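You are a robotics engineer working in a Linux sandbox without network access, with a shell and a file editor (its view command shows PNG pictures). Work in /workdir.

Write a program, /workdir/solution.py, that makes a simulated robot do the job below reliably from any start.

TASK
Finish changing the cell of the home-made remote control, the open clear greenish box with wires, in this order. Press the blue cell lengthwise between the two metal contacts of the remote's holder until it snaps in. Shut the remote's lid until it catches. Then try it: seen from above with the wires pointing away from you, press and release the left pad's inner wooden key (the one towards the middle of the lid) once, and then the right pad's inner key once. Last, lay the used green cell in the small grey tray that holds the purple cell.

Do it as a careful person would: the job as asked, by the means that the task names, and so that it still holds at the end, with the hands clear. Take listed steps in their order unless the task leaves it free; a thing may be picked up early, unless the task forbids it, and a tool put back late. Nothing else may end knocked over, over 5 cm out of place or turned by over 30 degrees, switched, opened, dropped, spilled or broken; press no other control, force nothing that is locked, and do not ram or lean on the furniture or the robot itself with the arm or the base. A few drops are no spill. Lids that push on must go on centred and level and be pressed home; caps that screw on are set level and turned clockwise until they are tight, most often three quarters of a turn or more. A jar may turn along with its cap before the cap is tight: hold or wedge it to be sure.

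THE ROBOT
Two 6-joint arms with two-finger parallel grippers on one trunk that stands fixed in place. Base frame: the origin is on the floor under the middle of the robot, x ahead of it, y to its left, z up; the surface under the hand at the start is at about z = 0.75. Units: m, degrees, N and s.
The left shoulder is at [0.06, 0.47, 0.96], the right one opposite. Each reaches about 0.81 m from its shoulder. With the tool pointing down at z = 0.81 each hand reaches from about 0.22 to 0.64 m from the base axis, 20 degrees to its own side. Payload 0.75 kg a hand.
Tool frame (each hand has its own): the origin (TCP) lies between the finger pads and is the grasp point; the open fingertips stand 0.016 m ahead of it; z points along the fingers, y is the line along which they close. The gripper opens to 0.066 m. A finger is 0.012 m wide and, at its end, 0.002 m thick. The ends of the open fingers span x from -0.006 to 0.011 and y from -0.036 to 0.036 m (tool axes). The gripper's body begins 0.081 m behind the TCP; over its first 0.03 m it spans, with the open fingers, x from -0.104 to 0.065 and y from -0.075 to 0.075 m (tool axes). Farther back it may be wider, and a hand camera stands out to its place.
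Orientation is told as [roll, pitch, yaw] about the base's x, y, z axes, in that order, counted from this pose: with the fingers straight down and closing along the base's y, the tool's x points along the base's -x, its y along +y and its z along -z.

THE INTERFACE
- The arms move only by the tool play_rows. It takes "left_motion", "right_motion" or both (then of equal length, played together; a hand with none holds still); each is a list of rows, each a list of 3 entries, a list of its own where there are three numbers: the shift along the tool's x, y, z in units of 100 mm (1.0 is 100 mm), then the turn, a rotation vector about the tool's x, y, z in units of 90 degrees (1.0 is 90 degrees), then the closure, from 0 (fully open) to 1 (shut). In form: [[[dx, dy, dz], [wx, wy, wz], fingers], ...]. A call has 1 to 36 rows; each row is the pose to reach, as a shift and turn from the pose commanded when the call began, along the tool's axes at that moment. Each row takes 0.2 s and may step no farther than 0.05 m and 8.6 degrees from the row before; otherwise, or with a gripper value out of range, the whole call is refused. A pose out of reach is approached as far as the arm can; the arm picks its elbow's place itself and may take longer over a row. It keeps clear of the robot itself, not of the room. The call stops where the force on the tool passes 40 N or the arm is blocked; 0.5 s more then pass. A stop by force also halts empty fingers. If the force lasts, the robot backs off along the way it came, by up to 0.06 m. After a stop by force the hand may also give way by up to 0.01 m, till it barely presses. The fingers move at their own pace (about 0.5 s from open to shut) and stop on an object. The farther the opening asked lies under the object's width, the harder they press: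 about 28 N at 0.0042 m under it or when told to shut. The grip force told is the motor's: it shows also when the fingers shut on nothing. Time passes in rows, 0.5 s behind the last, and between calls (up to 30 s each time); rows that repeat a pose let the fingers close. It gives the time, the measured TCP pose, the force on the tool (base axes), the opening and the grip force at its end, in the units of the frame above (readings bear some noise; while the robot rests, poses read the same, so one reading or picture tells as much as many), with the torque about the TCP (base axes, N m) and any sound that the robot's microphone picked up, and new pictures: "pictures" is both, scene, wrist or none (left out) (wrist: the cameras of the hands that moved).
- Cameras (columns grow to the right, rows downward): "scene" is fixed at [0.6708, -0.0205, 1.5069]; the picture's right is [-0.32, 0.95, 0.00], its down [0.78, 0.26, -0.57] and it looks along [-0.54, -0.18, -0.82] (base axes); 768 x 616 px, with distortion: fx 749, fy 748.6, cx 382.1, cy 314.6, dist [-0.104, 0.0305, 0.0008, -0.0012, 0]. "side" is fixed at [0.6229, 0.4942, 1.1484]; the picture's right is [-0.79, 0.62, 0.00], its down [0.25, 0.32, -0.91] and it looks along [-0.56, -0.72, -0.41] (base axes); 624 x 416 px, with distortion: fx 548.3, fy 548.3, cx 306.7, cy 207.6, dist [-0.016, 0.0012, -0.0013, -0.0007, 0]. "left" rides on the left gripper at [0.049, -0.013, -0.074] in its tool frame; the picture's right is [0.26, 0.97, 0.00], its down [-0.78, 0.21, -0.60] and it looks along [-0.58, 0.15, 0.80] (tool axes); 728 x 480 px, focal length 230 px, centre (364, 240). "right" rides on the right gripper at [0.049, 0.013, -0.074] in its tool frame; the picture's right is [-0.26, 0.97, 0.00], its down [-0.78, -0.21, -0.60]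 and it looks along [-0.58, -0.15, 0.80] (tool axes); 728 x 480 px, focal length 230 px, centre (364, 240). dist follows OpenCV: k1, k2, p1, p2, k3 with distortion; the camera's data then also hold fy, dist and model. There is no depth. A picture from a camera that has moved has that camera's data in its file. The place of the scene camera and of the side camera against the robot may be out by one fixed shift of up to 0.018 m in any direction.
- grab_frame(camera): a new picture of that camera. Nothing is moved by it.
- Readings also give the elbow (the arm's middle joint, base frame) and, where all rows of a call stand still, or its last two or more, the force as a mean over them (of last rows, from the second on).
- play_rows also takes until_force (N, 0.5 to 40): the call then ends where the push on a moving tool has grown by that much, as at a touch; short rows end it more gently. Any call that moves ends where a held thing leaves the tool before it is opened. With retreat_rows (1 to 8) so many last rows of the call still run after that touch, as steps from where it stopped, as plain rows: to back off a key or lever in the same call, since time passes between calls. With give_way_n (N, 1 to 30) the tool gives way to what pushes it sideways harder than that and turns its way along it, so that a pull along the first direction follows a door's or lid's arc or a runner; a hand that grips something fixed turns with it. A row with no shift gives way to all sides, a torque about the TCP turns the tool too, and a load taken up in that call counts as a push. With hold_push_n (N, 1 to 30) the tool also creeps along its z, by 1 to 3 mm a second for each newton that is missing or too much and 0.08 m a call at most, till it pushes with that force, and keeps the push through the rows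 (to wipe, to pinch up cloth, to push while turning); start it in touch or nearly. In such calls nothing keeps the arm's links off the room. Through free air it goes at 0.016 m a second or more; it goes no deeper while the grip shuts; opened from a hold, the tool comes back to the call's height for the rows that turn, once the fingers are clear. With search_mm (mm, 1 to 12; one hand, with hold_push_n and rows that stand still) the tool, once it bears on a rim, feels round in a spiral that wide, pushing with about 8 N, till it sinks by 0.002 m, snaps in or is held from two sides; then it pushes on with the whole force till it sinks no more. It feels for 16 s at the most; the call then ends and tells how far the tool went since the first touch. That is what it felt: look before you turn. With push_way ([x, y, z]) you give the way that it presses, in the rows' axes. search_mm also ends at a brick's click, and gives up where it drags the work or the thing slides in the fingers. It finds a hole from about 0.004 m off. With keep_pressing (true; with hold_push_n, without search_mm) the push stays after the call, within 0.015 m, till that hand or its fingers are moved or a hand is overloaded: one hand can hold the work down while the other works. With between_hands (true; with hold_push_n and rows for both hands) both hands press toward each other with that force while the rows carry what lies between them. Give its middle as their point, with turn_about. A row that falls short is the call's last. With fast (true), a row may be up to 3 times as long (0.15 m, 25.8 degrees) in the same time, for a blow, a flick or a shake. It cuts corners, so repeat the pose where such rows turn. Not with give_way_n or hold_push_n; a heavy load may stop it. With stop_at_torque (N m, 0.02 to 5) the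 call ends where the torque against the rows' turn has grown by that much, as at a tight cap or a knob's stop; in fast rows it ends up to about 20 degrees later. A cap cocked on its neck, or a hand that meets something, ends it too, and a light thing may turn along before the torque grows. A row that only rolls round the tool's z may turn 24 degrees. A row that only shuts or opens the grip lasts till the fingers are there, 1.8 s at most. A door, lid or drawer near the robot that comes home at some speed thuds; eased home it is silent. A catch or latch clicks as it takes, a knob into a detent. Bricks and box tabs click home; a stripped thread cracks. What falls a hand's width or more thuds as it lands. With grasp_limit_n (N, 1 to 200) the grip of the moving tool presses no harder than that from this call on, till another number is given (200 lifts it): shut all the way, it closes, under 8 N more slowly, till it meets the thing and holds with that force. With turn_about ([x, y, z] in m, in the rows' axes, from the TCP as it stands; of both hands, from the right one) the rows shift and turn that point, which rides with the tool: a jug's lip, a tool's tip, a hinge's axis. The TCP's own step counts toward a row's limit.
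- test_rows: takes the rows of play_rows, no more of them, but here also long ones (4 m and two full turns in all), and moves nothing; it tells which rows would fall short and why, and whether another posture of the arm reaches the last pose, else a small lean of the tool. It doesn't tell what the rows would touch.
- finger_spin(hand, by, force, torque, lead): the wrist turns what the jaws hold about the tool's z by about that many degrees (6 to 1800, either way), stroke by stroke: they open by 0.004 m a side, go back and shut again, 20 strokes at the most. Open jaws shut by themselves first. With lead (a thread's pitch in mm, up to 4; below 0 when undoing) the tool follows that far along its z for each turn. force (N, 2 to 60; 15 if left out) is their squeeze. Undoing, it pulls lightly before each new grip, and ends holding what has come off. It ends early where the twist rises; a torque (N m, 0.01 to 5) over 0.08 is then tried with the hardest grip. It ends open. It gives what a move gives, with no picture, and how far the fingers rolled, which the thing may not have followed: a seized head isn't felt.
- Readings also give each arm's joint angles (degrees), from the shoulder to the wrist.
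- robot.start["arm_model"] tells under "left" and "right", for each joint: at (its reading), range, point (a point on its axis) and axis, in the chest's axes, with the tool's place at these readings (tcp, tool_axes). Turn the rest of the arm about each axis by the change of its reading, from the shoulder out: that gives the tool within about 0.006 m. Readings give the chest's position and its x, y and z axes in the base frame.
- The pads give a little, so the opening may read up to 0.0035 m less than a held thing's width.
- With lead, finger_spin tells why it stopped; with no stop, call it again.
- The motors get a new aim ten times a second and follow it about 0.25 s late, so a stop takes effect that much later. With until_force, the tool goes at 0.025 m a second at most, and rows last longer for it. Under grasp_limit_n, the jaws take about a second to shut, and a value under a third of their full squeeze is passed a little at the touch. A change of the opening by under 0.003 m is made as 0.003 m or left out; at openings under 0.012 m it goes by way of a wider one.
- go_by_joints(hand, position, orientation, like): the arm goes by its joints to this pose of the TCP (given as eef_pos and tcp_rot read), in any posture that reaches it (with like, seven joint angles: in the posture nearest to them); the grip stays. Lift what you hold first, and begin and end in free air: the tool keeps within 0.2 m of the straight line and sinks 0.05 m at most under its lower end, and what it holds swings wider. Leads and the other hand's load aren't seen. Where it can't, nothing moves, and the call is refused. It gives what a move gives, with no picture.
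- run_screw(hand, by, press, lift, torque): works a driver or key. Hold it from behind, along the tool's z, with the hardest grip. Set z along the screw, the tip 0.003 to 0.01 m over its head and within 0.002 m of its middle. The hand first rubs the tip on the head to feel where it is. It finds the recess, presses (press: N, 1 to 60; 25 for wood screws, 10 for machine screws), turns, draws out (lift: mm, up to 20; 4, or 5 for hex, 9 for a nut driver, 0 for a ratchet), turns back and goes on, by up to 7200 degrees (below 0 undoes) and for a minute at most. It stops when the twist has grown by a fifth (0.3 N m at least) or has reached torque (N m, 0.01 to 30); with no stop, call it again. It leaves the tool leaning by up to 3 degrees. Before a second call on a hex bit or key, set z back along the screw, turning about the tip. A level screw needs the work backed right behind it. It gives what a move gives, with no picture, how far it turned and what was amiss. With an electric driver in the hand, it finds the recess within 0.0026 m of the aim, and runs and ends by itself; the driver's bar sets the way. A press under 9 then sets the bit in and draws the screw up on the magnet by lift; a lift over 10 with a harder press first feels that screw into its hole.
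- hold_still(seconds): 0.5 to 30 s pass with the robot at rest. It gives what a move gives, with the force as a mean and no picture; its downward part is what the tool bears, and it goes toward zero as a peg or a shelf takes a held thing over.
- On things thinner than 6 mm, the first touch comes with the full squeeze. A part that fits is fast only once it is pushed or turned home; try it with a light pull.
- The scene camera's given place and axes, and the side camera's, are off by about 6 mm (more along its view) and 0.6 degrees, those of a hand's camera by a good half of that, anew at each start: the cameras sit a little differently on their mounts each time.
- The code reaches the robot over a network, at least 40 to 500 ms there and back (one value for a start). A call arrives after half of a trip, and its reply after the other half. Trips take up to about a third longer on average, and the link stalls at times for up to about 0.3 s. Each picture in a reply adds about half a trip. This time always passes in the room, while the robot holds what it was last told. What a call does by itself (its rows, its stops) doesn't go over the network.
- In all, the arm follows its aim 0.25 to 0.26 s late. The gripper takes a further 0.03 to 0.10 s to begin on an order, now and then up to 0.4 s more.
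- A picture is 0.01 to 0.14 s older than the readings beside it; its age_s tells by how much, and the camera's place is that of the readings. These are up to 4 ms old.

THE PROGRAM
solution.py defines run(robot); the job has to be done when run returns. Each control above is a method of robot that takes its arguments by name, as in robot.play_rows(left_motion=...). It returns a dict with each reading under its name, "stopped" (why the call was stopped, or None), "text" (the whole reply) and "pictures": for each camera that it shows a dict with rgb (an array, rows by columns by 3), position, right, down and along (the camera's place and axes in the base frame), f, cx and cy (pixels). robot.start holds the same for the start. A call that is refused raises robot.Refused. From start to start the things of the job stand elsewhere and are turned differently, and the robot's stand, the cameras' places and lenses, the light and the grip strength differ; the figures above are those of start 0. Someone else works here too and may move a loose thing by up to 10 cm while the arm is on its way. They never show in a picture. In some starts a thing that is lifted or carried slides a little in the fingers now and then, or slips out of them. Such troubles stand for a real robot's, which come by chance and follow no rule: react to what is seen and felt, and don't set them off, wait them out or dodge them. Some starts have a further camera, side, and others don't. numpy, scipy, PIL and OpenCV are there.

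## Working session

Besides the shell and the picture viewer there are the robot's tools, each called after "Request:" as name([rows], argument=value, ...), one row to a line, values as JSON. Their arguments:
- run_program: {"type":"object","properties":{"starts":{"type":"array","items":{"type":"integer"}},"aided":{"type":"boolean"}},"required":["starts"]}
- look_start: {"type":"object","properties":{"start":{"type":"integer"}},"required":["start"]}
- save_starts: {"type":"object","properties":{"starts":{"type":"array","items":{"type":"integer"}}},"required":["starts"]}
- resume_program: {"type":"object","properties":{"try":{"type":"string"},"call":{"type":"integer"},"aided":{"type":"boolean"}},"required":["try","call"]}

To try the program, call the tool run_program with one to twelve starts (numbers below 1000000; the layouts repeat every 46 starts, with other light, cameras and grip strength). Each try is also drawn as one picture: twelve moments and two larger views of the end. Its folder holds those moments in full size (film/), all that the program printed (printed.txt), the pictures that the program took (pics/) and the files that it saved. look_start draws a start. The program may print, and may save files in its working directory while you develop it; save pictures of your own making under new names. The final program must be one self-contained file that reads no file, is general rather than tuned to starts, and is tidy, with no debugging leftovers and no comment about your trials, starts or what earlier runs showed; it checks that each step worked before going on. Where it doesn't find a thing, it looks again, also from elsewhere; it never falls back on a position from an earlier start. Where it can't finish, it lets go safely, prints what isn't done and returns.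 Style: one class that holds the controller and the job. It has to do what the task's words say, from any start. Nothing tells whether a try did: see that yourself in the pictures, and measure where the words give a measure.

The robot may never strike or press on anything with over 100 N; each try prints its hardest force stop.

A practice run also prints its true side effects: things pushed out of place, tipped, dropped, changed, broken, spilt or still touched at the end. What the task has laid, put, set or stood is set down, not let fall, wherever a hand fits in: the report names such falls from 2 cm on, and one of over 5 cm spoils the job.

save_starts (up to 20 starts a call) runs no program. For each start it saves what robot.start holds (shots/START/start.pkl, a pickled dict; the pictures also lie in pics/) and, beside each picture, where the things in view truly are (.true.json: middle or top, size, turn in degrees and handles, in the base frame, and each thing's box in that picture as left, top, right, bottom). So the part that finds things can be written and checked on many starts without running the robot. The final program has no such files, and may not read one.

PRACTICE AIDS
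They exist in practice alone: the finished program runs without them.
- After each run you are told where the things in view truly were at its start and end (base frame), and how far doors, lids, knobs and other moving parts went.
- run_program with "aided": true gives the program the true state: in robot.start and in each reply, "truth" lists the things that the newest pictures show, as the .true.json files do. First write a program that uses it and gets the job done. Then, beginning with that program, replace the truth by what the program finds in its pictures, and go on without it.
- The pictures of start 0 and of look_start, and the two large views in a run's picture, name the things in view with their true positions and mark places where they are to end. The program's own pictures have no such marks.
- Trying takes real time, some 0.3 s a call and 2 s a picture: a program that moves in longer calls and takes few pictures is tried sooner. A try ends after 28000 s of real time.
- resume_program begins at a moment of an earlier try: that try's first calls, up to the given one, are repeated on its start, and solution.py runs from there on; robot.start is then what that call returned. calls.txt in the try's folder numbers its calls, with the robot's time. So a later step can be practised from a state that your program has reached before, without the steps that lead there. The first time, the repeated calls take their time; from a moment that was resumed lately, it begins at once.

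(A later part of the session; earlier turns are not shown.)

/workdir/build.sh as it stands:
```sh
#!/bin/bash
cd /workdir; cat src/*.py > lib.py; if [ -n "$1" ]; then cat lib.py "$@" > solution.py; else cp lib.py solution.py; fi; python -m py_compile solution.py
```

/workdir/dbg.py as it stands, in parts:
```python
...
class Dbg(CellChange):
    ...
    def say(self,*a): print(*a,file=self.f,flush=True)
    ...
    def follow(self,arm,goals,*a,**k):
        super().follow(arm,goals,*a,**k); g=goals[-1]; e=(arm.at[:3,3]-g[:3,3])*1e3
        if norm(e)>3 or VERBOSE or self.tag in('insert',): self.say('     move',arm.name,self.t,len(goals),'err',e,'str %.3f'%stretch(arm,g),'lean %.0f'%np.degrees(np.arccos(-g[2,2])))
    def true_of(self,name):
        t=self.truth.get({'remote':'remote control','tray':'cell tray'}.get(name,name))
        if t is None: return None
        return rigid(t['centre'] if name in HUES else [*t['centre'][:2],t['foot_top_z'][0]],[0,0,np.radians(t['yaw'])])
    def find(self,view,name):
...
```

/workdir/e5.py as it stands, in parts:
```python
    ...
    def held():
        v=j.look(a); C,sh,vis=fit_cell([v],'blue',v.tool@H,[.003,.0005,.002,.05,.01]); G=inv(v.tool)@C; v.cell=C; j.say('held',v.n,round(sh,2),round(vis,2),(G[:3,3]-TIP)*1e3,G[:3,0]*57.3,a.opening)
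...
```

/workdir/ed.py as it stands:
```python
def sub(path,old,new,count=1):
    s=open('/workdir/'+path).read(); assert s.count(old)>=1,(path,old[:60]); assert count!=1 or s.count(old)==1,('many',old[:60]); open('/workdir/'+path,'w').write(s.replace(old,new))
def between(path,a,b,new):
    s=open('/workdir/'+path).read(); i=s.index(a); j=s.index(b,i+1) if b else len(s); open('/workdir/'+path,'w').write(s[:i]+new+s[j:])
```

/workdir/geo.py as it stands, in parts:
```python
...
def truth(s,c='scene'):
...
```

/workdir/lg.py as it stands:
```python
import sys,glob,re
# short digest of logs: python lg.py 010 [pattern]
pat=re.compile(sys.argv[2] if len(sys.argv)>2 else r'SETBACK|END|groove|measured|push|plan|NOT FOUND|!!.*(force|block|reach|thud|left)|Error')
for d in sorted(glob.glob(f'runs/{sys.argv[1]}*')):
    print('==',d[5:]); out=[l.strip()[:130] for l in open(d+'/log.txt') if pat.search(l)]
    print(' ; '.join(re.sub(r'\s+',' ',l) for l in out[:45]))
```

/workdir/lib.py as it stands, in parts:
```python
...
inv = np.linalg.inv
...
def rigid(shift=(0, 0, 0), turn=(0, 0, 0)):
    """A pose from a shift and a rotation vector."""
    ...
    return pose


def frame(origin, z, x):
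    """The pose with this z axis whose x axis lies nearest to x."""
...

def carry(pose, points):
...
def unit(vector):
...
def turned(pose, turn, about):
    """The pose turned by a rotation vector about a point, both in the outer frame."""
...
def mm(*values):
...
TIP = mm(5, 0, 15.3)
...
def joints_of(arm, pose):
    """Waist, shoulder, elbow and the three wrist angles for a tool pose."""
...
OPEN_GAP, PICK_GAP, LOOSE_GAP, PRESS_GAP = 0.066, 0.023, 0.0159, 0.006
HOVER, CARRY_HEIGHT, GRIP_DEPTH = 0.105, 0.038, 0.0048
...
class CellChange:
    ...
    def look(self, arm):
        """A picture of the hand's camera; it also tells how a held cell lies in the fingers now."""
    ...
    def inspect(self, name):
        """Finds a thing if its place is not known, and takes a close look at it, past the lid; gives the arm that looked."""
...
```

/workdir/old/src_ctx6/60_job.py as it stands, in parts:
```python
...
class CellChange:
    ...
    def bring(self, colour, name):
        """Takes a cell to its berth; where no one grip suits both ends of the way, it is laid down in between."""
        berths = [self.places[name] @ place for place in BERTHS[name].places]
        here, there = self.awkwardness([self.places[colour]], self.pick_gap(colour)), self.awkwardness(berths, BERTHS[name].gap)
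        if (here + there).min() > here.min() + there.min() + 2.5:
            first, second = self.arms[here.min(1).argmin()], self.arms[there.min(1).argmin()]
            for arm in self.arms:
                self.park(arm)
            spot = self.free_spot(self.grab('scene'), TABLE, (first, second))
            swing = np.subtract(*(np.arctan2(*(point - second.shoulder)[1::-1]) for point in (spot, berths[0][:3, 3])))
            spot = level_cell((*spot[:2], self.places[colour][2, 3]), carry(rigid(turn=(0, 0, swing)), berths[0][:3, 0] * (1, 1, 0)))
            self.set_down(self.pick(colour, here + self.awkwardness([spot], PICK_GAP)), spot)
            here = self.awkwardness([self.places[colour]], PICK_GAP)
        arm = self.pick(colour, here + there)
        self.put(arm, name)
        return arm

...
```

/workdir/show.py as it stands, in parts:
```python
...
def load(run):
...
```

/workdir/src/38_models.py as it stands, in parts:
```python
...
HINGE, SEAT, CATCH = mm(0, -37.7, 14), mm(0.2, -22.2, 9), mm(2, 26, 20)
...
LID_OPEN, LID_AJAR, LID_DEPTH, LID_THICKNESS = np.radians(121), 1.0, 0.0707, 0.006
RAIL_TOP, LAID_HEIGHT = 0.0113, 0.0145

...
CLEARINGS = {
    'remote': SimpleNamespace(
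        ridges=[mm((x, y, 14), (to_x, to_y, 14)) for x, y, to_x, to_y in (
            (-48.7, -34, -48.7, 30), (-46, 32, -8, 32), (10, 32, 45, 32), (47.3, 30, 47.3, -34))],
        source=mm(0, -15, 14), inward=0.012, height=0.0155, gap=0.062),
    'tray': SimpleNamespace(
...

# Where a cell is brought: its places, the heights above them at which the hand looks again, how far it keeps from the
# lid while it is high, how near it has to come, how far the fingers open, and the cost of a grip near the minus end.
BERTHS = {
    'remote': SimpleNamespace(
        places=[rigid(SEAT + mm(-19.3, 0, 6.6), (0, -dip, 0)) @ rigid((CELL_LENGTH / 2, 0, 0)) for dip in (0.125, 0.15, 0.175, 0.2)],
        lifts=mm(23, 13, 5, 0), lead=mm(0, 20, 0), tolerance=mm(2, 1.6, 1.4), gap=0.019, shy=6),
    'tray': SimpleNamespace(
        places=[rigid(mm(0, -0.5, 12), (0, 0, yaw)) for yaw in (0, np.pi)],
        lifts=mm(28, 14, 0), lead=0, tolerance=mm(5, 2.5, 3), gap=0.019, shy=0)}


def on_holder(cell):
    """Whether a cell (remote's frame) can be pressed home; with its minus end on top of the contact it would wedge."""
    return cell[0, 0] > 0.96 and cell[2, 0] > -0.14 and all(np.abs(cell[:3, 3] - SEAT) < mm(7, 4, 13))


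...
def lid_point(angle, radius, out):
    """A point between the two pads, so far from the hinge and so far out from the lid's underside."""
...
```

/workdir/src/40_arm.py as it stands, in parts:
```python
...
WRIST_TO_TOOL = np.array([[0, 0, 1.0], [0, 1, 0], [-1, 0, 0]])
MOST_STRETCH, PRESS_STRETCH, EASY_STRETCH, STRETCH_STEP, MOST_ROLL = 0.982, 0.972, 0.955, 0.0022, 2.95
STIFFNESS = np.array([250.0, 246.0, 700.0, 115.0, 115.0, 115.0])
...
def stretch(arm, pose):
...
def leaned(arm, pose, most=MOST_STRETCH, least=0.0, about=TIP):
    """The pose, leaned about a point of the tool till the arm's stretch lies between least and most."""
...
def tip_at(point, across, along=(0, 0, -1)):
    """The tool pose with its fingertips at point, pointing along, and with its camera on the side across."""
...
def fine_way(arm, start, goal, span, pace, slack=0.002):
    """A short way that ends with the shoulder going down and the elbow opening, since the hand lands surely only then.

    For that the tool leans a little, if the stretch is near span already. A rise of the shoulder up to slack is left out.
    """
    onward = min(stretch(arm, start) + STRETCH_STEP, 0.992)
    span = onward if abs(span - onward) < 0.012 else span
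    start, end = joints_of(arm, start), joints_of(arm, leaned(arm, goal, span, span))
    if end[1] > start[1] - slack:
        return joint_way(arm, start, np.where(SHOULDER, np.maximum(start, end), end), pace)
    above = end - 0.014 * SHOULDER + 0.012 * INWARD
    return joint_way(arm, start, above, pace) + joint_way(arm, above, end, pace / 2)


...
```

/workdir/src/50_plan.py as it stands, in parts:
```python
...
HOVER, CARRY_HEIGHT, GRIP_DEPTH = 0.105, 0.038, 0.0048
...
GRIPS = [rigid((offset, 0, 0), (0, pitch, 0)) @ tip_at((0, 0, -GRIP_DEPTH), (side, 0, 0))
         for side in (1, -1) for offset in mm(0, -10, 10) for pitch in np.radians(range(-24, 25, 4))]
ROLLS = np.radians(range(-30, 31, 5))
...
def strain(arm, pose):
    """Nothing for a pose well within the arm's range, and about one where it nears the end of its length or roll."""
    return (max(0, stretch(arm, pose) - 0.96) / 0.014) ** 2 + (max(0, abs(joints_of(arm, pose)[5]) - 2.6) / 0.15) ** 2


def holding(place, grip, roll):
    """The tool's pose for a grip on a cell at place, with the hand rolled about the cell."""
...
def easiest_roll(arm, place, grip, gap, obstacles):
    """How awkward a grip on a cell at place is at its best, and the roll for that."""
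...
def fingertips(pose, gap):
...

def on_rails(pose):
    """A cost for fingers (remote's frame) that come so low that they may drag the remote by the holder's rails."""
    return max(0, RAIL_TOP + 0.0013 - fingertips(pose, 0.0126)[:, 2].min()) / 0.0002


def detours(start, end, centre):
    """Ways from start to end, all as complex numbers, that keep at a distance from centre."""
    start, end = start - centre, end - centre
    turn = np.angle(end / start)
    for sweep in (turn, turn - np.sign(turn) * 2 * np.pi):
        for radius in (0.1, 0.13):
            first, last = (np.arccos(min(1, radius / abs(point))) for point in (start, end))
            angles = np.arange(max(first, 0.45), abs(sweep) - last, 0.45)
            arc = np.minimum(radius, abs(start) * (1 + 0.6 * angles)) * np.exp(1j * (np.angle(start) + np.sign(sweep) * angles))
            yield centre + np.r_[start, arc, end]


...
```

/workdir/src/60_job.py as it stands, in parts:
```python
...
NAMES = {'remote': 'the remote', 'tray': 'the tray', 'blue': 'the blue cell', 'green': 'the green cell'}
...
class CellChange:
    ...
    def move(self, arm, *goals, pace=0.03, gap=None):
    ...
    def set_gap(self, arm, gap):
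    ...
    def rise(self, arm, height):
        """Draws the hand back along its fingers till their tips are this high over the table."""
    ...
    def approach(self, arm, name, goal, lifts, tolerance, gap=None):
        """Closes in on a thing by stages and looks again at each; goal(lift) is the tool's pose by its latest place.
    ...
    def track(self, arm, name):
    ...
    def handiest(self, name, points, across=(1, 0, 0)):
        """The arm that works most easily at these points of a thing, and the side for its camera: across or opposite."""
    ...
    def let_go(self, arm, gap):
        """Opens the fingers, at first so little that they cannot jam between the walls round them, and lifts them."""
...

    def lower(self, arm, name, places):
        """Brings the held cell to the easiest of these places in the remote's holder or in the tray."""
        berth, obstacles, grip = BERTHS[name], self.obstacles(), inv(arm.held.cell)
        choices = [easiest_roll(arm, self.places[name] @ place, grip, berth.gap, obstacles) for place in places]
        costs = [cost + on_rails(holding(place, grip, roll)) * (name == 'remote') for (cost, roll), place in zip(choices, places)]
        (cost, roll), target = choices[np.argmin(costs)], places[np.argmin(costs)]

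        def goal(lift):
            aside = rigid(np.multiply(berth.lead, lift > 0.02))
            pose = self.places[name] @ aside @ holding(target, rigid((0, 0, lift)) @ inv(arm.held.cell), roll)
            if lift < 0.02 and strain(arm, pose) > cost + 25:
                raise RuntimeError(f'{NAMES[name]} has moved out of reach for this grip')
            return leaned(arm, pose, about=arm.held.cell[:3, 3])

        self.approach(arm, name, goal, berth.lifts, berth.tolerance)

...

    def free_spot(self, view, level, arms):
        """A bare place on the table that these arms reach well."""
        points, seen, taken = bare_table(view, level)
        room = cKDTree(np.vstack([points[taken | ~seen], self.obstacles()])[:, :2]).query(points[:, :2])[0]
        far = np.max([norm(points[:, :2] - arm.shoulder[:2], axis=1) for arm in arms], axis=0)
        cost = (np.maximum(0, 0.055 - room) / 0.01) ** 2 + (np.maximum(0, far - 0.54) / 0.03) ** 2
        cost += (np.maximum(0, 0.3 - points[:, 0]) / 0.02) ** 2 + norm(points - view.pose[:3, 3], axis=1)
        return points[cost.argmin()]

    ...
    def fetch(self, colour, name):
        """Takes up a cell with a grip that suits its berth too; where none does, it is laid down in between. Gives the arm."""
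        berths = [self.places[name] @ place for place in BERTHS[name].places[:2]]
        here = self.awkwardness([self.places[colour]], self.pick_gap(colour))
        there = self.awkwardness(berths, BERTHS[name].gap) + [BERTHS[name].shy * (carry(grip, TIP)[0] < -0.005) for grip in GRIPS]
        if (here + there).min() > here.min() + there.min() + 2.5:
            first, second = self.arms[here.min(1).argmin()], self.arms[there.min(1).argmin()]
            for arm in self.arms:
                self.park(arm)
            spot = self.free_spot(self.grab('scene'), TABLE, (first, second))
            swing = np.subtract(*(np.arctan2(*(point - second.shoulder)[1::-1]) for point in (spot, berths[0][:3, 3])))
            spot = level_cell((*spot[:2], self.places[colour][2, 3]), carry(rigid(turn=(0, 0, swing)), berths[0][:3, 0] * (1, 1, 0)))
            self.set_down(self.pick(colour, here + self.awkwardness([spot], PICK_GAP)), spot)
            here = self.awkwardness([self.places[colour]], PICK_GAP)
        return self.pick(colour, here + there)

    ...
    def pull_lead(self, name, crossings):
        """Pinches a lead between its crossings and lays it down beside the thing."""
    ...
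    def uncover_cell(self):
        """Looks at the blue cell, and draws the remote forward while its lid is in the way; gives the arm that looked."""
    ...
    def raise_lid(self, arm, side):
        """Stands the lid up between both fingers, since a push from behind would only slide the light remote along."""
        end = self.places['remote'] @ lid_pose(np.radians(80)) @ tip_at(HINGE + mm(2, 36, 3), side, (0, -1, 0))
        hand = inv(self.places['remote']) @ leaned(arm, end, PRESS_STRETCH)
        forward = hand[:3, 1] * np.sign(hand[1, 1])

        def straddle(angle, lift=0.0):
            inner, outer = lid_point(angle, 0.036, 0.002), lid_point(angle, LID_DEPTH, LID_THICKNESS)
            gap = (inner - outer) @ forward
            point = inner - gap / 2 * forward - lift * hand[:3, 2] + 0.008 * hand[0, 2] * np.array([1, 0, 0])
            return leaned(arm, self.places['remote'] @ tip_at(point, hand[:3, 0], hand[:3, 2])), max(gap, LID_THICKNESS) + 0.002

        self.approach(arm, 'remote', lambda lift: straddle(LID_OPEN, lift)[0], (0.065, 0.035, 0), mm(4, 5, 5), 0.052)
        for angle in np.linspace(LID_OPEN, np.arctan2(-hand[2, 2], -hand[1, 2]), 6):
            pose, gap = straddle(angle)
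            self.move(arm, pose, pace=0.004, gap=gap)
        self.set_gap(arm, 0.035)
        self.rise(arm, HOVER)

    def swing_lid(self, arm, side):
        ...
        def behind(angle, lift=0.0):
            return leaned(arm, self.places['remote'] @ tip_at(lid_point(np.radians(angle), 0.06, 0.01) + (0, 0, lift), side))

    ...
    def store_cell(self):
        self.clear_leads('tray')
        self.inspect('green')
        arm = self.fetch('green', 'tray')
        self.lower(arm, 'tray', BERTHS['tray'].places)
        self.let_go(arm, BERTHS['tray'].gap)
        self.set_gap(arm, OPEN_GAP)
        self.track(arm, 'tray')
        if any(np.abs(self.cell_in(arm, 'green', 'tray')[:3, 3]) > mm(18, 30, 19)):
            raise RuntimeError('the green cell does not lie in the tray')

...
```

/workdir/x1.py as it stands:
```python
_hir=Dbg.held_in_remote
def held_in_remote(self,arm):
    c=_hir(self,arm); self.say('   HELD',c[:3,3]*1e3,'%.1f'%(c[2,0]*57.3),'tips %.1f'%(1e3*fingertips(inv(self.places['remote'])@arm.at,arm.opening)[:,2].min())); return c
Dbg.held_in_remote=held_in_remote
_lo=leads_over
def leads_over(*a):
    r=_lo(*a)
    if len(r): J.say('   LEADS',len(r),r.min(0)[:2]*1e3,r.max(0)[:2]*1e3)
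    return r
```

```bash
cd /workdir
cat > /tmp/e2.py <<'E'
import sys; sys.path.insert(0,'/workdir')
from ed import *
A='src/40_arm.py'; J='src/60_job.py'; M='src/38_models.py'
between(J,'    def lower(','    def free_spot(','''    def lower(self, arm, name, shift=np.eye(4)):
        """Brings the held cell to its berth in the remote or the tray, shifted so in its own frame."""
        berth, obstacles, grip = BERTHS[name], self.obstacles(), inv(arm.held.cell)
        (cost, roll), target = min(((easiest_roll(arm, self.places[name] @ place, grip, berth.gap, obstacles), place @ shift)
                                    for place in berth.places), key=lambda one: one[0])
        spare = max(0, berth.floor - fingertips(holding(target, grip, roll), arm.opening)[:, 2].min())

        def goal(lift):
            aside = rigid(np.multiply(berth.lead, lift > 0.02) + np.array([0, 0, spare]))
            pose = self.places[name] @ aside @ holding(target, rigid((0, 0, lift)) @ inv(arm.held.cell), roll)
            if lift < 0.02 and strain(arm, pose) > cost + 25:
                raise RuntimeError(f'{NAMES[name]} has moved out of reach for this grip')
            return leaned(arm, pose, about=arm.held.cell[:3, 3])

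        self.approach(arm, name, goal, berth.lifts, berth.tolerance)

    def insert(self, arm):
        """Feels for a contact with the dipped end of the held cell, then levels the cell and leaves it between the contacts.

        The end nearer to the shoulder is dipped, so that levelling takes the arm outward.
        """
        higher = 0.0
        for _ in range(5):
            way = np.sign(carry(inv(self.places['remote']), arm.shoulder)[0])
            self.lower(arm, 'remote', rigid((-way * 0.005, 0, higher), (0, way * DIP, 0)))
            grip = arm.held.cell
            cell = met = self.feel_for_contact(arm, grip, way)
            past = way * (met[0, 3] - SEAT[0])
            if not -0.0033 < past < 0.006:
                higher -= 0.0013 * np.sign(past)
                continue
            for _ in range(3):
                cell = self.shift_cell(arm, grip, way * 0.0025, LAID_HEIGHT, cell[2, 0] + way * 0.015)
                if abs(cell[2, 0]) < 0.06 and cell[2, 3] < met[2, 3] - 0.0015:
                    break
            if abs(cell[0, 3] - met[0, 3]) < 0.0025:
                return self.let_go(arm, BERTHS['remote'].gap)
        raise RuntimeError('the blue cell did not go between the contacts')

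    def feel_for_contact(self, arm, grip, way):
        """Swings the held cell along the holder by steps till the remote stops it or goes along; gives its pose there."""
        cell = first = inv(self.places['remote']) @ arm.at @ grip
        step = gained = 0.0035
        while gained > 0.4 * step and way * (cell[0, 3] - SEAT[0]) < 0.006:
            before, cell = cell, self.shift_cell(arm, grip, way * step, first[2, 3], -way * step / arm.hand)
            gained = way * (cell[0, 3] - before[0, 3])
        return cell

    def shift_cell(self, arm, grip, slide, height, turn):
        """Slides the held cell along the holder, lowers it to a height and turns it; gives its new pose in the remote."""
        hand = inv(self.places['remote']) @ arm.at
        middle = carry(hand, grip[:3, 3])
        goal = rigid((slide, 0.6 * (SEAT[1] - middle[1]), 0)) @ turned(hand, (0, turn, 0), middle)
        drop = min(middle[2] - height, fingertips(goal, arm.opening)[:, 2].min() - RAIL_TOP)
        goal = self.places['remote'] @ rigid((0, 0, -max(drop, 0))) @ goal
        span = np.clip(stretch(arm, goal), stretch(arm, arm.at), 0.99)
        self.follow(arm, fine_way(arm, arm.at, goal, span, 0.0015, np.inf))
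        return inv(self.track(arm, 'remote')) @ arm.at @ grip

''')
sub(J,"BERTHS[name].places[:2]]","BERTHS[name].places]")
sub(J," + [BERTHS[name].shy * (carry(grip, TIP)[0] < -0.005) for grip in GRIPS]","")
sub(J,"self.lower(arm, 'tray', BERTHS['tray'].places)","self.lower(arm, 'tray')")
between('src/50_plan.py','def on_rails(','def detours(','')
between(M,'# Where a cell is brought','def on_holder','''# Where a cell is brought: its places, the heights above them at which the hand looks again, how far it keeps from the
# lid while it is high, how near it has to come, how low the fingers may go, and how far they open.
BERTHS = {
    'remote': SimpleNamespace(
        places=[rigid(SEAT + mm(0, 0, 11))], lifts=mm(22, 12, 5, 0), lead=mm(0, 20, 0),
        tolerance=mm(2, 1.6, 1.4), floor=0.012, gap=0.019),
    'tray': SimpleNamespace(
        places=[rigid(mm(0, -0.5, 12), (0, 0, yaw)) for yaw in (0, np.pi)], lifts=mm(28, 14, 0), lead=0,
        tolerance=mm(5, 2.5, 3), floor=0, gap=0.019)}


''')
sub(M,"RAIL_TOP, LAID_HEIGHT = 0.0113, 0.0145","RAIL_TOP, LAID_HEIGHT, DIP = 0.0108, 0.0152, np.radians(9.5)")
sub(M,'''can be pressed home; with its minus end on top of the contact it would wedge."""
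    return cell[0, 0] > 0.96 and cell[2, 0] > -0.14 and all(np.abs(cell[:3, 3] - SEAT) < mm(7, 4, 13))''','''can be pressed home; with one end on top of a contact it would wedge."""
    return cell[0, 0] > 0.96 and abs(cell[2, 0]) < 0.15 and all(np.abs(cell[:3, 3] - SEAT) < mm(5, 4, 13))''')
open('/workdir/x1.py','w').write('''_sc=Dbg.shift_cell
def shift_cell(self,arm,grip,slide,height,turn):
    c=_sc(self,arm,grip,slide,height,turn); T=self.true_of('remote'); tr=carry(inv(T),self.truth['blue']['centre'])*1e3 if T is not None and 'blue' in self.truth else np.zeros(3)
    self.say('   HELD%+.1f'%(slide*1e3),'%.1f,%.1f,%.1f'%tuple((c[:3,3]-(0,SEAT[1],0))*1e3),'%.0fd'%(c[2,0]*57.3),'tip%.0f'%(1e3*fingertips(inv(self.places['remote'])@arm.at,arm.opening)[:,2].min()),'T%.1f,%.0f'%(tr[0],tr[2])); return c
Dbg.shift_cell=shift_cell
_lo=leads_over
def leads_over(*a):
    r=_lo(*a)
    if len(r): J.say('   LEADS',len(r),r.min(0)[:2]*1e3,r.max(0)[:2]*1e3)
    return r
''')
E
python /tmp/e2.py; ./build.sh dbg.py x1.py; sed -n '/^ *raise_lid/,/^ *press /p' runs/019_start6/log.txt | cut -c1-150 | sed -E 's/ +/ /g' | head -32
```

```text
raise_lid left t=161/119
 39 left remote [0.8] 0.1s d[-3.2 2.5 -1.2] tip[ -9.3 -50.6 109.5] lid 123 rc [559 50] -6
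 40 left remote [0.79] 0.1s d[ 0.3 0.2 -0.2] tip[ -2.6 -60.2 82.1] lid 123 rc [559 50] -6
 41 left remote [0.72] 0.1s d[ 0.9 -0.4 0.3] tip[ 5.1 -70.4 47. ] lid 123 rc [559 50] -6
 !! 174.7 stopped in row 4 (left hand): the held thing left the tool; the commanded pose is now the measured one {'stopped in row 4 (left hand)': 'th
 move left 175.7 3 err [ 1.4 -2.1 3.8] str 0.969 lean 27
 !! 177.0 stopped in row 3 (left hand): the held thing left the tool; the commanded pose is now the measured one {'stopped in row 3 (left hand)': 'th
 move left 177.9 4 err [ 1.2 -9.8 3.7] str 0.959 lean 27
 move left 180.3 6 err [-0.7 -5.5 8.1] str 0.950 lean 27
 move left 183.8 5 err [-0.7 1.1 -8.9] str 0.920 lean 27
swing_lid left t=184/149
 42 left remote [-0.0, 0.79] 1.1s d[ -0.4 -25.2 0.5] tip[-13. 23.5 94.5] lid 51 rc [556 26] -9
 !! 190.8 stopped in row 5 (left hand): the force on the tool passed its limit at 40 N (the readings are from after the stop); the commanded pose is 
 !! 191.8 None {'stops so far': '1, the hardest at 40 N'}
 !! 193.9 stopped in row 8 (left hand): the force on the tool passed its limit at 40 N (the readings are from after the stop); the commanded pose is 
 !! 194.9 None {'stops so far': '2, the hardest at 40 N'}
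SETBACK 194.9 RuntimeError('the left arm was stopped (stopped in row 8 (left hand): the force on the tool passed its limit at 40 N (the readings are f
recover t=195/156
 !! 197.5 None {'stops so far': '2, the hardest at 40 N'}
 move left 197.5 7 err [-0.5 1.6 -8.3] str 0.919 lean 33
inspect remote t=198/157
 !! 198.6 None {'stops so far': '2, the hardest at 40 N'}
 move left 198.6 1 err [-1. 0.4 -3.9] str 0.912 lean 32
 !! 200.5 None {'stops so far': '2, the hardest at 40 N'}
 43 left remote [0.71] 0.1s d[-0.8 -1.8 1. ] tip[ 15.5 1.3 103.5] lid 51 rc [556 26] -9
raise_lid left t=200/159
 !! 202.7 None {'stops so far': '2, the hardest at 40 N'}
 44 left remote [0.68] 0.1s d[-2.6 2.6 -1.3] tip[-10.1 -46.9 108.4] lid 51 rc [556 26] -9
 !! 205.0 None {'stops so far': '2, the hardest at 40 N'}
 45 left remote [0.64] 0.1s d[ 0.4 0.1 -0.5] tip[ -6. -57.9 80.1] lid 51 rc [556 26] -9
 !! 207.4 None {'stops so far': '2, the hardest at 40 N'}
 46 left remote [0.51, 0.54] 1.1s d[ 0.3 -0.5 1. ] tip[ 4.9 -70.9 47.6] lid 46 rc [556 26] -9
```

```bash
cd /workdir; cat > q1.py <<'E'
from show import *
L=load(sys.argv[1]); t0,t1=float(sys.argv[2]),float(sys.argv[3]); name=sys.argv[4]
arm=next(a for a in L['arms'] if a.name==name)
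for c in L['calls']:
    if t0<=c['t']<=t1:
        at,aim,op=c['arms'][name]; r=c['r']
        print('%.1f'%c['t'],c['tag'][:9],'tip',carry(at,TIP)*1e3,'op%.0f'%(op*1e3),'q',np.degrees(joints_of(arm,at)).round().astype(int),'str%.3f'%stretch(arm,at),'F',np.round(r[name+'_force']).astype(int),'STOP' if r['stopped'] else '')
E
python q1.py 019_start6 170 196 left
```

```text
171.1 raise_lid tip [556.3  -9.2 802.2] op28 q [-41 -14  22 -11  57 144] str0.982 F [-2  2 -8] 
172.6 raise_lid tip [558.   -1.4 803.6] op23 q [-41 -16  25 -11  56 145] str0.977 F [ 30 -26  -4] 
174.7 raise_lid tip [560.3   5.8 809. ] op18 q [-40 -18  29 -12  54 146] str0.968 F [ 17 -15   1] STOP
175.7 raise_lid tip [559.7   5.6 808.6] op18 q [-40 -18  29 -12  54 146] str0.968 F [-2  1  8] 
177.0 raise_lid tip [560.    6.8 808.3] op12 q [-40 -18  30 -12  53 146] str0.967 F [ 5 -4  0] STOP
177.9 raise_lid tip [560.1   7.1 806.9] op12 q [-40 -18  30 -12  53 146] str0.967 F [-2  2  6] 
180.3 raise_lid tip [558.7  20.4 808.4] op10 q [-39 -22  36 -14  51 149] str0.951 F [ 23 -20   1] 
181.8 raise_lid tip [559.7  24.5 805.6] op35 q [-39 -22  37 -14  50 149] str0.949 F [ 15 -12  -1] 
183.8 raise_lid tip [546.9  48.3 846. ] op35 q [-38 -31  46 -14  51 150] str0.920 F [ 23 -18  -5] 
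187.1 swing_lid tip [550.5 -63.3 850.3] op0 q [-48 -16  21   0  48 139] str0.983 F [-24  26   0] 
189.1 swing_lid tip [549.1 -61.5 795.8] op0 q [-48 -11  21   0  45 139] str0.983 F [-23  26   3] 
190.8 swing_lid tip [549.6 -53.7 793.1] op0 q [-47 -12  22   0  46 139] str0.982 F [ 4 -4  2] STOP
191.8 swing_lid tip [548.1 -52.3 786.2] op0 q [-47 -11  22   0  46 139] str0.982 F [ 4 -4  4] 
193.9 swing_lid tip [550.4 -53.1 795.7] op0 q [-47 -12  22   0  46 139] str0.982 F [ 4 -3  1] STOP
194.9 swing_lid tip [549.2 -52.2 789.7] op0 q [-47 -12  22   0  46 139] str0.982 F [-1  2  4] 
```

```bash
cd /workdir; cat > /tmp/e3.py <<'E'
import sys; sys.path.insert(0,'/workdir')
from ed import *
A='src/40_arm.py'; J='src/60_job.py'; M='src/38_models.py'; P='src/50_plan.py'
sub(A,"MOST_STRETCH, PRESS_STRETCH, EASY_STRETCH, STRETCH_STEP, MOST_ROLL = 0.982, 0.972, 0.955, 0.0022, 2.95",
"FULL_STRETCH, MOST_STRETCH, PRESS_STRETCH, EASY_STRETCH = 0.983, 0.971, 0.961, 0.948\nSTRETCH_STEP, MOST_ROLL = 0.0022, 2.95")
sub(A,"STRETCH_STEP, 0.992)","STRETCH_STEP, FULL_STRETCH)")
sub(J,"stretch(arm, arm.at), 0.99)","stretch(arm, arm.at), FULL_STRETCH)")
sub(P,"stretch(arm, pose) - 0.96) / 0.014","stretch(arm, pose) - 0.95) / 0.014")
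sub(P,"range(-24, 25, 4)","range(-28, 29, 4)")
sub(J,"""            return leaned(arm, self.places['remote'] @ tip_at(lid_point(np.radians(angle), 0.06, 0.01) + (0, 0, lift), side))""",
"""            point = lid_point(np.radians(angle), 0.06, 0.01) + (0, 0, lift)
            return leaned(arm, self.places['remote'] @ tip_at(point, side), PRESS_STRETCH)""")
sub(J,"""        self.set_gap(arm, 0.035)
""","""        self.lid = np.radians(95)
        self.set_gap(arm, 0.035)
""")
E
python /tmp/e3.py; ./build.sh dbg.py x1.py; grep -E 'pull_lead|LEADS|remote \[|SETBACK' runs/019_start31/log.txt | head -22 | sed -E 's/ +/ /g; s/[0-9.]+s d/d/' | cut -c1-120; python - <<'E'
import sys; sys.argv=['x']
from show import *
P=load('019_start31')['pics']
ns=[v.n for v in P if v.tag in('inspect','pull_lead')][:12]; print(ns)
E
```

```text
 4 scene remote [0.7, 0.65] 0.9s at[461.7 -31.5 757.9] vs true[-3.3 -4.5 7.9] lid 121 rc [465 -27] 110
 5 right remote [0.78] d[ 8.8 -0.9 -7.8] tip[ 13. 8.1 105.3] lid 121 rc [465 -27] 110
 LEADS 26 [-48.7 -6.8] [-43.5 32. ]
pull_lead remote t=29/18
 6 right remote [0.56] d[-0.3 -0.1 -2. ] tip[-37.4 7. 77. ] lid 121 rc [465 -27] 110
 7 right remote [0.49, 0.53] d[-1. 1.9 0.2] tip[-39.8 5.2 45.4] lid 121 rc [465 -27] 110
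 8 right remote [0.47, 0.52] d[-0.8 1.7 0.4] tip[-36.7 4.7 26.3] lid 121 rc [465 -27] 110
 9 right remote [0.46, 0.51] d[-0.4 0.7 -0. ] tip[-36.5 6.6 15.7] lid 121 rc [465 -27] 110
 10 right remote [0.03, 0.83] d[ 9.7 -40.9 3.6] tip[ 49.4 -10.8 105.5] lid 125 rc [472 -64] 114
 LEADS 47 [-48.7 19.4] [-11. 32.]
pull_lead remote t=75/74
 11 right remote [0.8] d[-4. 0.3 -4.3] tip[-25.5 15.8 77.2] lid 125 rc [472 -64] 114
 12 right remote [0.79] d[-1. 1.9 0.5] tip[-24.7 15.8 47.3] lid 125 rc [472 -64] 114
 13 right remote [0.76] d[-1. 1.5 0.2] tip[-24.2 15.6 26. ] lid 125 rc [472 -64] 114
 14 right remote [0.75] d[-0.5 0.6 0.3] tip[-24.2 16.3 15.4] lid 125 rc [472 -64] 114
 15 right remote [0.01, 0.17] 1.1s NOT FOUND
SETBACK 100.1 RuntimeError('the remote is not where it was')
 16 scene remote [0.14, 0.08] 0.9s NOT FOUND
 17 side remote [0.38, 0.35] 0.8s NOT FOUND
 18 left remote [0.39, 0.37] 0.9s NOT FOUND
 19 right remote [0.2, 0.15] 1.0s NOT FOUND
 20 left remote [0.31, 0.25] 0.9s NOT FOUND
[5, 6, 7, 8, 9, 10, 11, 12, 13, 14, 15, 24]
```

```bash
cd /workdir; python show.py 019_start31 4 5 9 10 14 15; python -c "
import cv2; im=cv2.imread('v/a.png'); print(im.shape)"
```

```text
(814, 1551, 3)
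```

View /workdir/v/a.png

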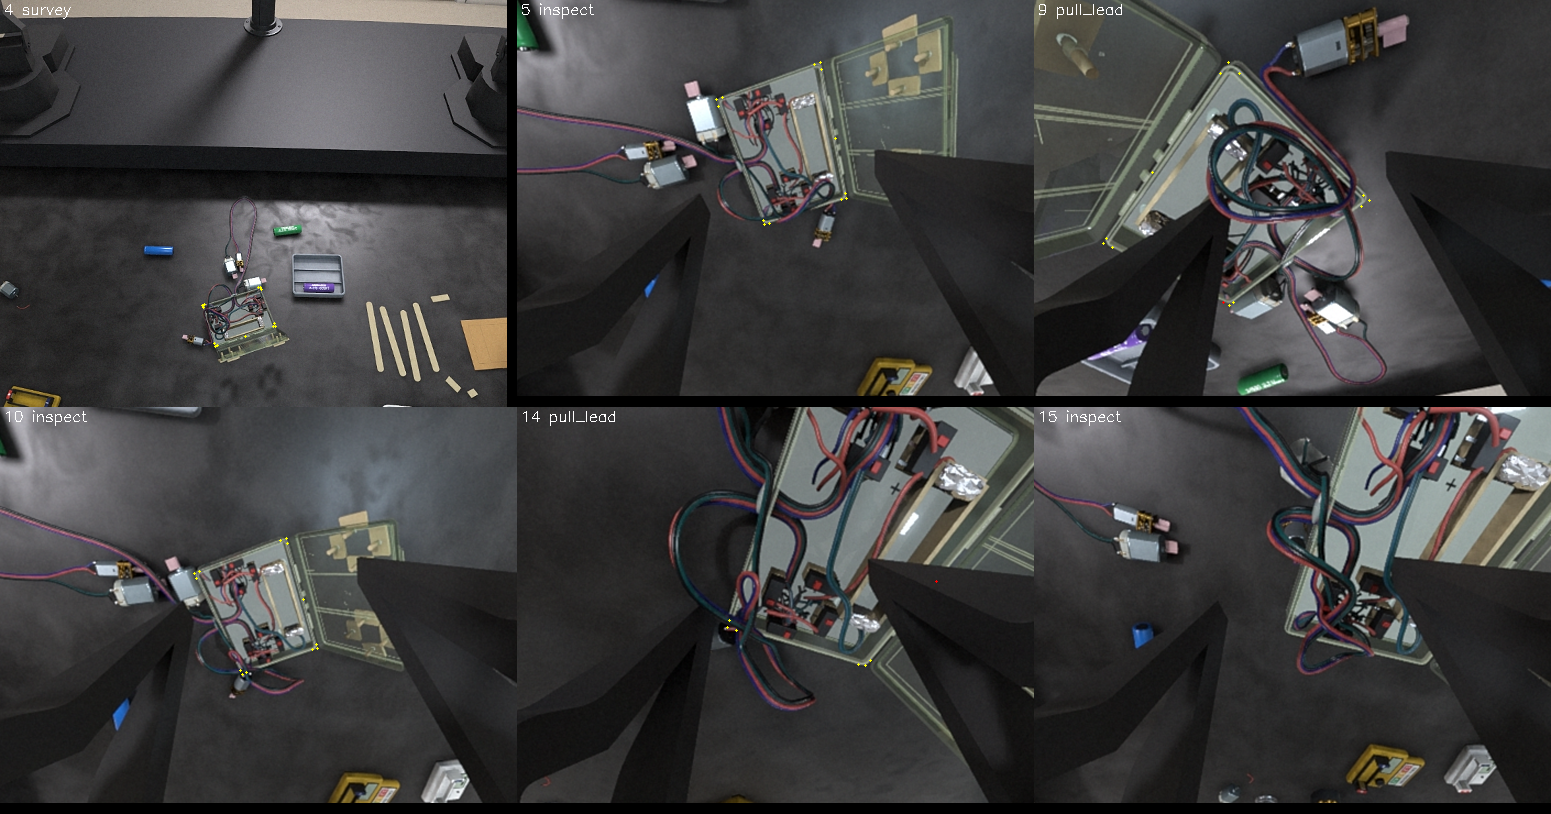

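```bash
cd /workdir; cat > /tmp/e4.py <<'E'
import sys; sys.path.insert(0,'/workdir')
from ed import *
A='src/40_arm.py'; J='src/60_job.py'; M='src/38_models.py'; P='src/50_plan.py'
between(J,'    def pull_lead(','    def uncover_cell(','''    def pull_lead(self, name, crossings):
        """Pinches a lead between its crossings and leaves it beside the thing."""
        clearing = CLEARINGS[name]
        middle = (crossings.min(0) + crossings.max(0)) / 2
        way = unit(middle - clearing.source)
        across = np.cross((0, 0, 1), way)
        spread = np.ptp(crossings @ across)
        gap = min(spread + 0.022, clearing.gap)
        grip = (middle - clearing.inward * spread * way) * (1, 1, 0) + (0, 0, clearing.height)
        arm, side = self.handiest(name, [grip, grip + 0.06 * way], np.cross(across, (0, 0, 1)) @ QUARTER)

        def goal(lift, out=0.0):
            pose = leaned(arm, self.places[name] @ tip_at(grip + out * way + (0, 0, lift), side))
            low = fingertips(inv(self.places[name]) @ pose, gap)[:, 2].min()
            return rigid((clearing.height + lift - low) * self.places[name][:3, 2]) @ pose

        self.approach(arm, name, goal, (0.06, 0.03, 0.012, 0), mm(4, 4, 1), gap)
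        self.set_gap(arm, 0)
        self.move(arm, goal(0.012), goal(0.012, 0.06), goal(0.004, 0.065), pace=0.006)
        self.set_gap(arm, 0.02)
        self.rise(arm, HOVER)

''')
E
grep -n "np.cross((0, 0, 1), way)" src/60_job.py; sed -n '/def handiest/,/return min/p' src/60_job.py | head -3; python - <<'E'
import sys; sys.argv=['x']
from show import *
P=load('019_start31')['pics']
for n in (9,14):
    v=P[n]; R=v.found['remote']; T=inv(R)@v.tool; print(n,'tool x',T[:3,0],'y',T[:3,1],'open',v.opening, fingertips(T,v.opening)[[0,4]]*1e3)
E
```

```text
477:        arm, side = self.handiest(name, [grip, grip + 0.06 * way], np.cross((0, 0, 1), way))
    def handiest(self, name, points, across=(1, 0, 0)):
        """The arm that works most easily at these points of a thing, and the side for its camera: across or opposite."""
        def cost(choice):
9 tool x [-0.5 -0.9 -0. ] y [-0.9  0.5  0. ] open 0.0619 [[-60.5  26.8  16.3]
 [ -7.4  -5.   15.3]]
14 tool x [ 0.8  0.6 -0. ] y [ 0.6 -0.8  0. ] open 0.0615 [[-10.  -11.4  16.4]
 [-46.4  38.1  14.5]]
```

```bash
cd /workdir; sed -i 's/np.cross(across, (0, 0, 1)) @ QUARTER)/across)/' /tmp/e4.py; cat >> /tmp/e4.py <<'E'
sub(M,"inward=0.012,","inward=0.3,")
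sub(M,"""# The ridges that no lead may cross, the point from which a lead is drawn away, and the height and gap at which it is pinched.
""","""# The ridges that no lead may cross, the point from which a lead is drawn away, how far inside its crossings it is
# pinched (as a share of their distance), and the fingers' height and widest gap for that.
""")
sub(J,"""        if gap == PICK_GAP:
            self.rests[colour] = self.places[colour]
        self.rise(arm, CARRY_HEIGHT)
        self.look(arm)
        return arm
""","""        if gap == PICK_GAP:
            self.rests[colour] = self.places[colour]
        else:
            self.lift_from_remote(arm)
        self.rise(arm, CARRY_HEIGHT)
        self.look(arm)
        return arm

    def lift_from_remote(self, arm):
        \"\"\"Lifts the held cell a little; if the remote comes along, both are set down again.\"\"\"
        start, level = arm.at, carry(self.places['remote'], SEAT)[2]
        self.move(arm, leaned(arm, start @ rigid((0, 0, -0.012)), stretch(arm, start)), pace=0.004)
        self.places['remote'] = rigid((0, 0, 0.005)) @ self.places['remote']
        if not self.find(self.look(arm), 'remote') or carry(self.places['remote'], SEAT)[2] > level + 0.006:
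            self.move(arm, start, pace=0.004)
            self.let_go(arm, BERTHS['remote'].gap)
            raise RuntimeError('the cell sticks in the holder')
""")
sub(J,"for left in range(4, -1, -1):\n            arm = self.inspect(name)","for left in range(3, -1, -1):\n            arm = self.inspect(name)")
E
python /tmp/e4.py; ./build.sh dbg.py x1.py; cat > dg.sh <<'E'
python lg.py $1 "${2:-HELD|measured|push (12|17|22|27) |SETBACK|END|LEADS|!!.*force|Error}" | sed -E 's/stopped in row [0-9]* \([a-z]* hand\): the force on the tool passed its limit at ([0-9]+) N[^;]*/F\1 /g; s/RuntimeError//g; s/measured ([0-9.]+) \[ ?/M\1[/g; s/HELD//g; s/ lean / L/g' | cut -c1-${3:-1300}
E
chmod +x dg.sh
```

```text
(no output)
```

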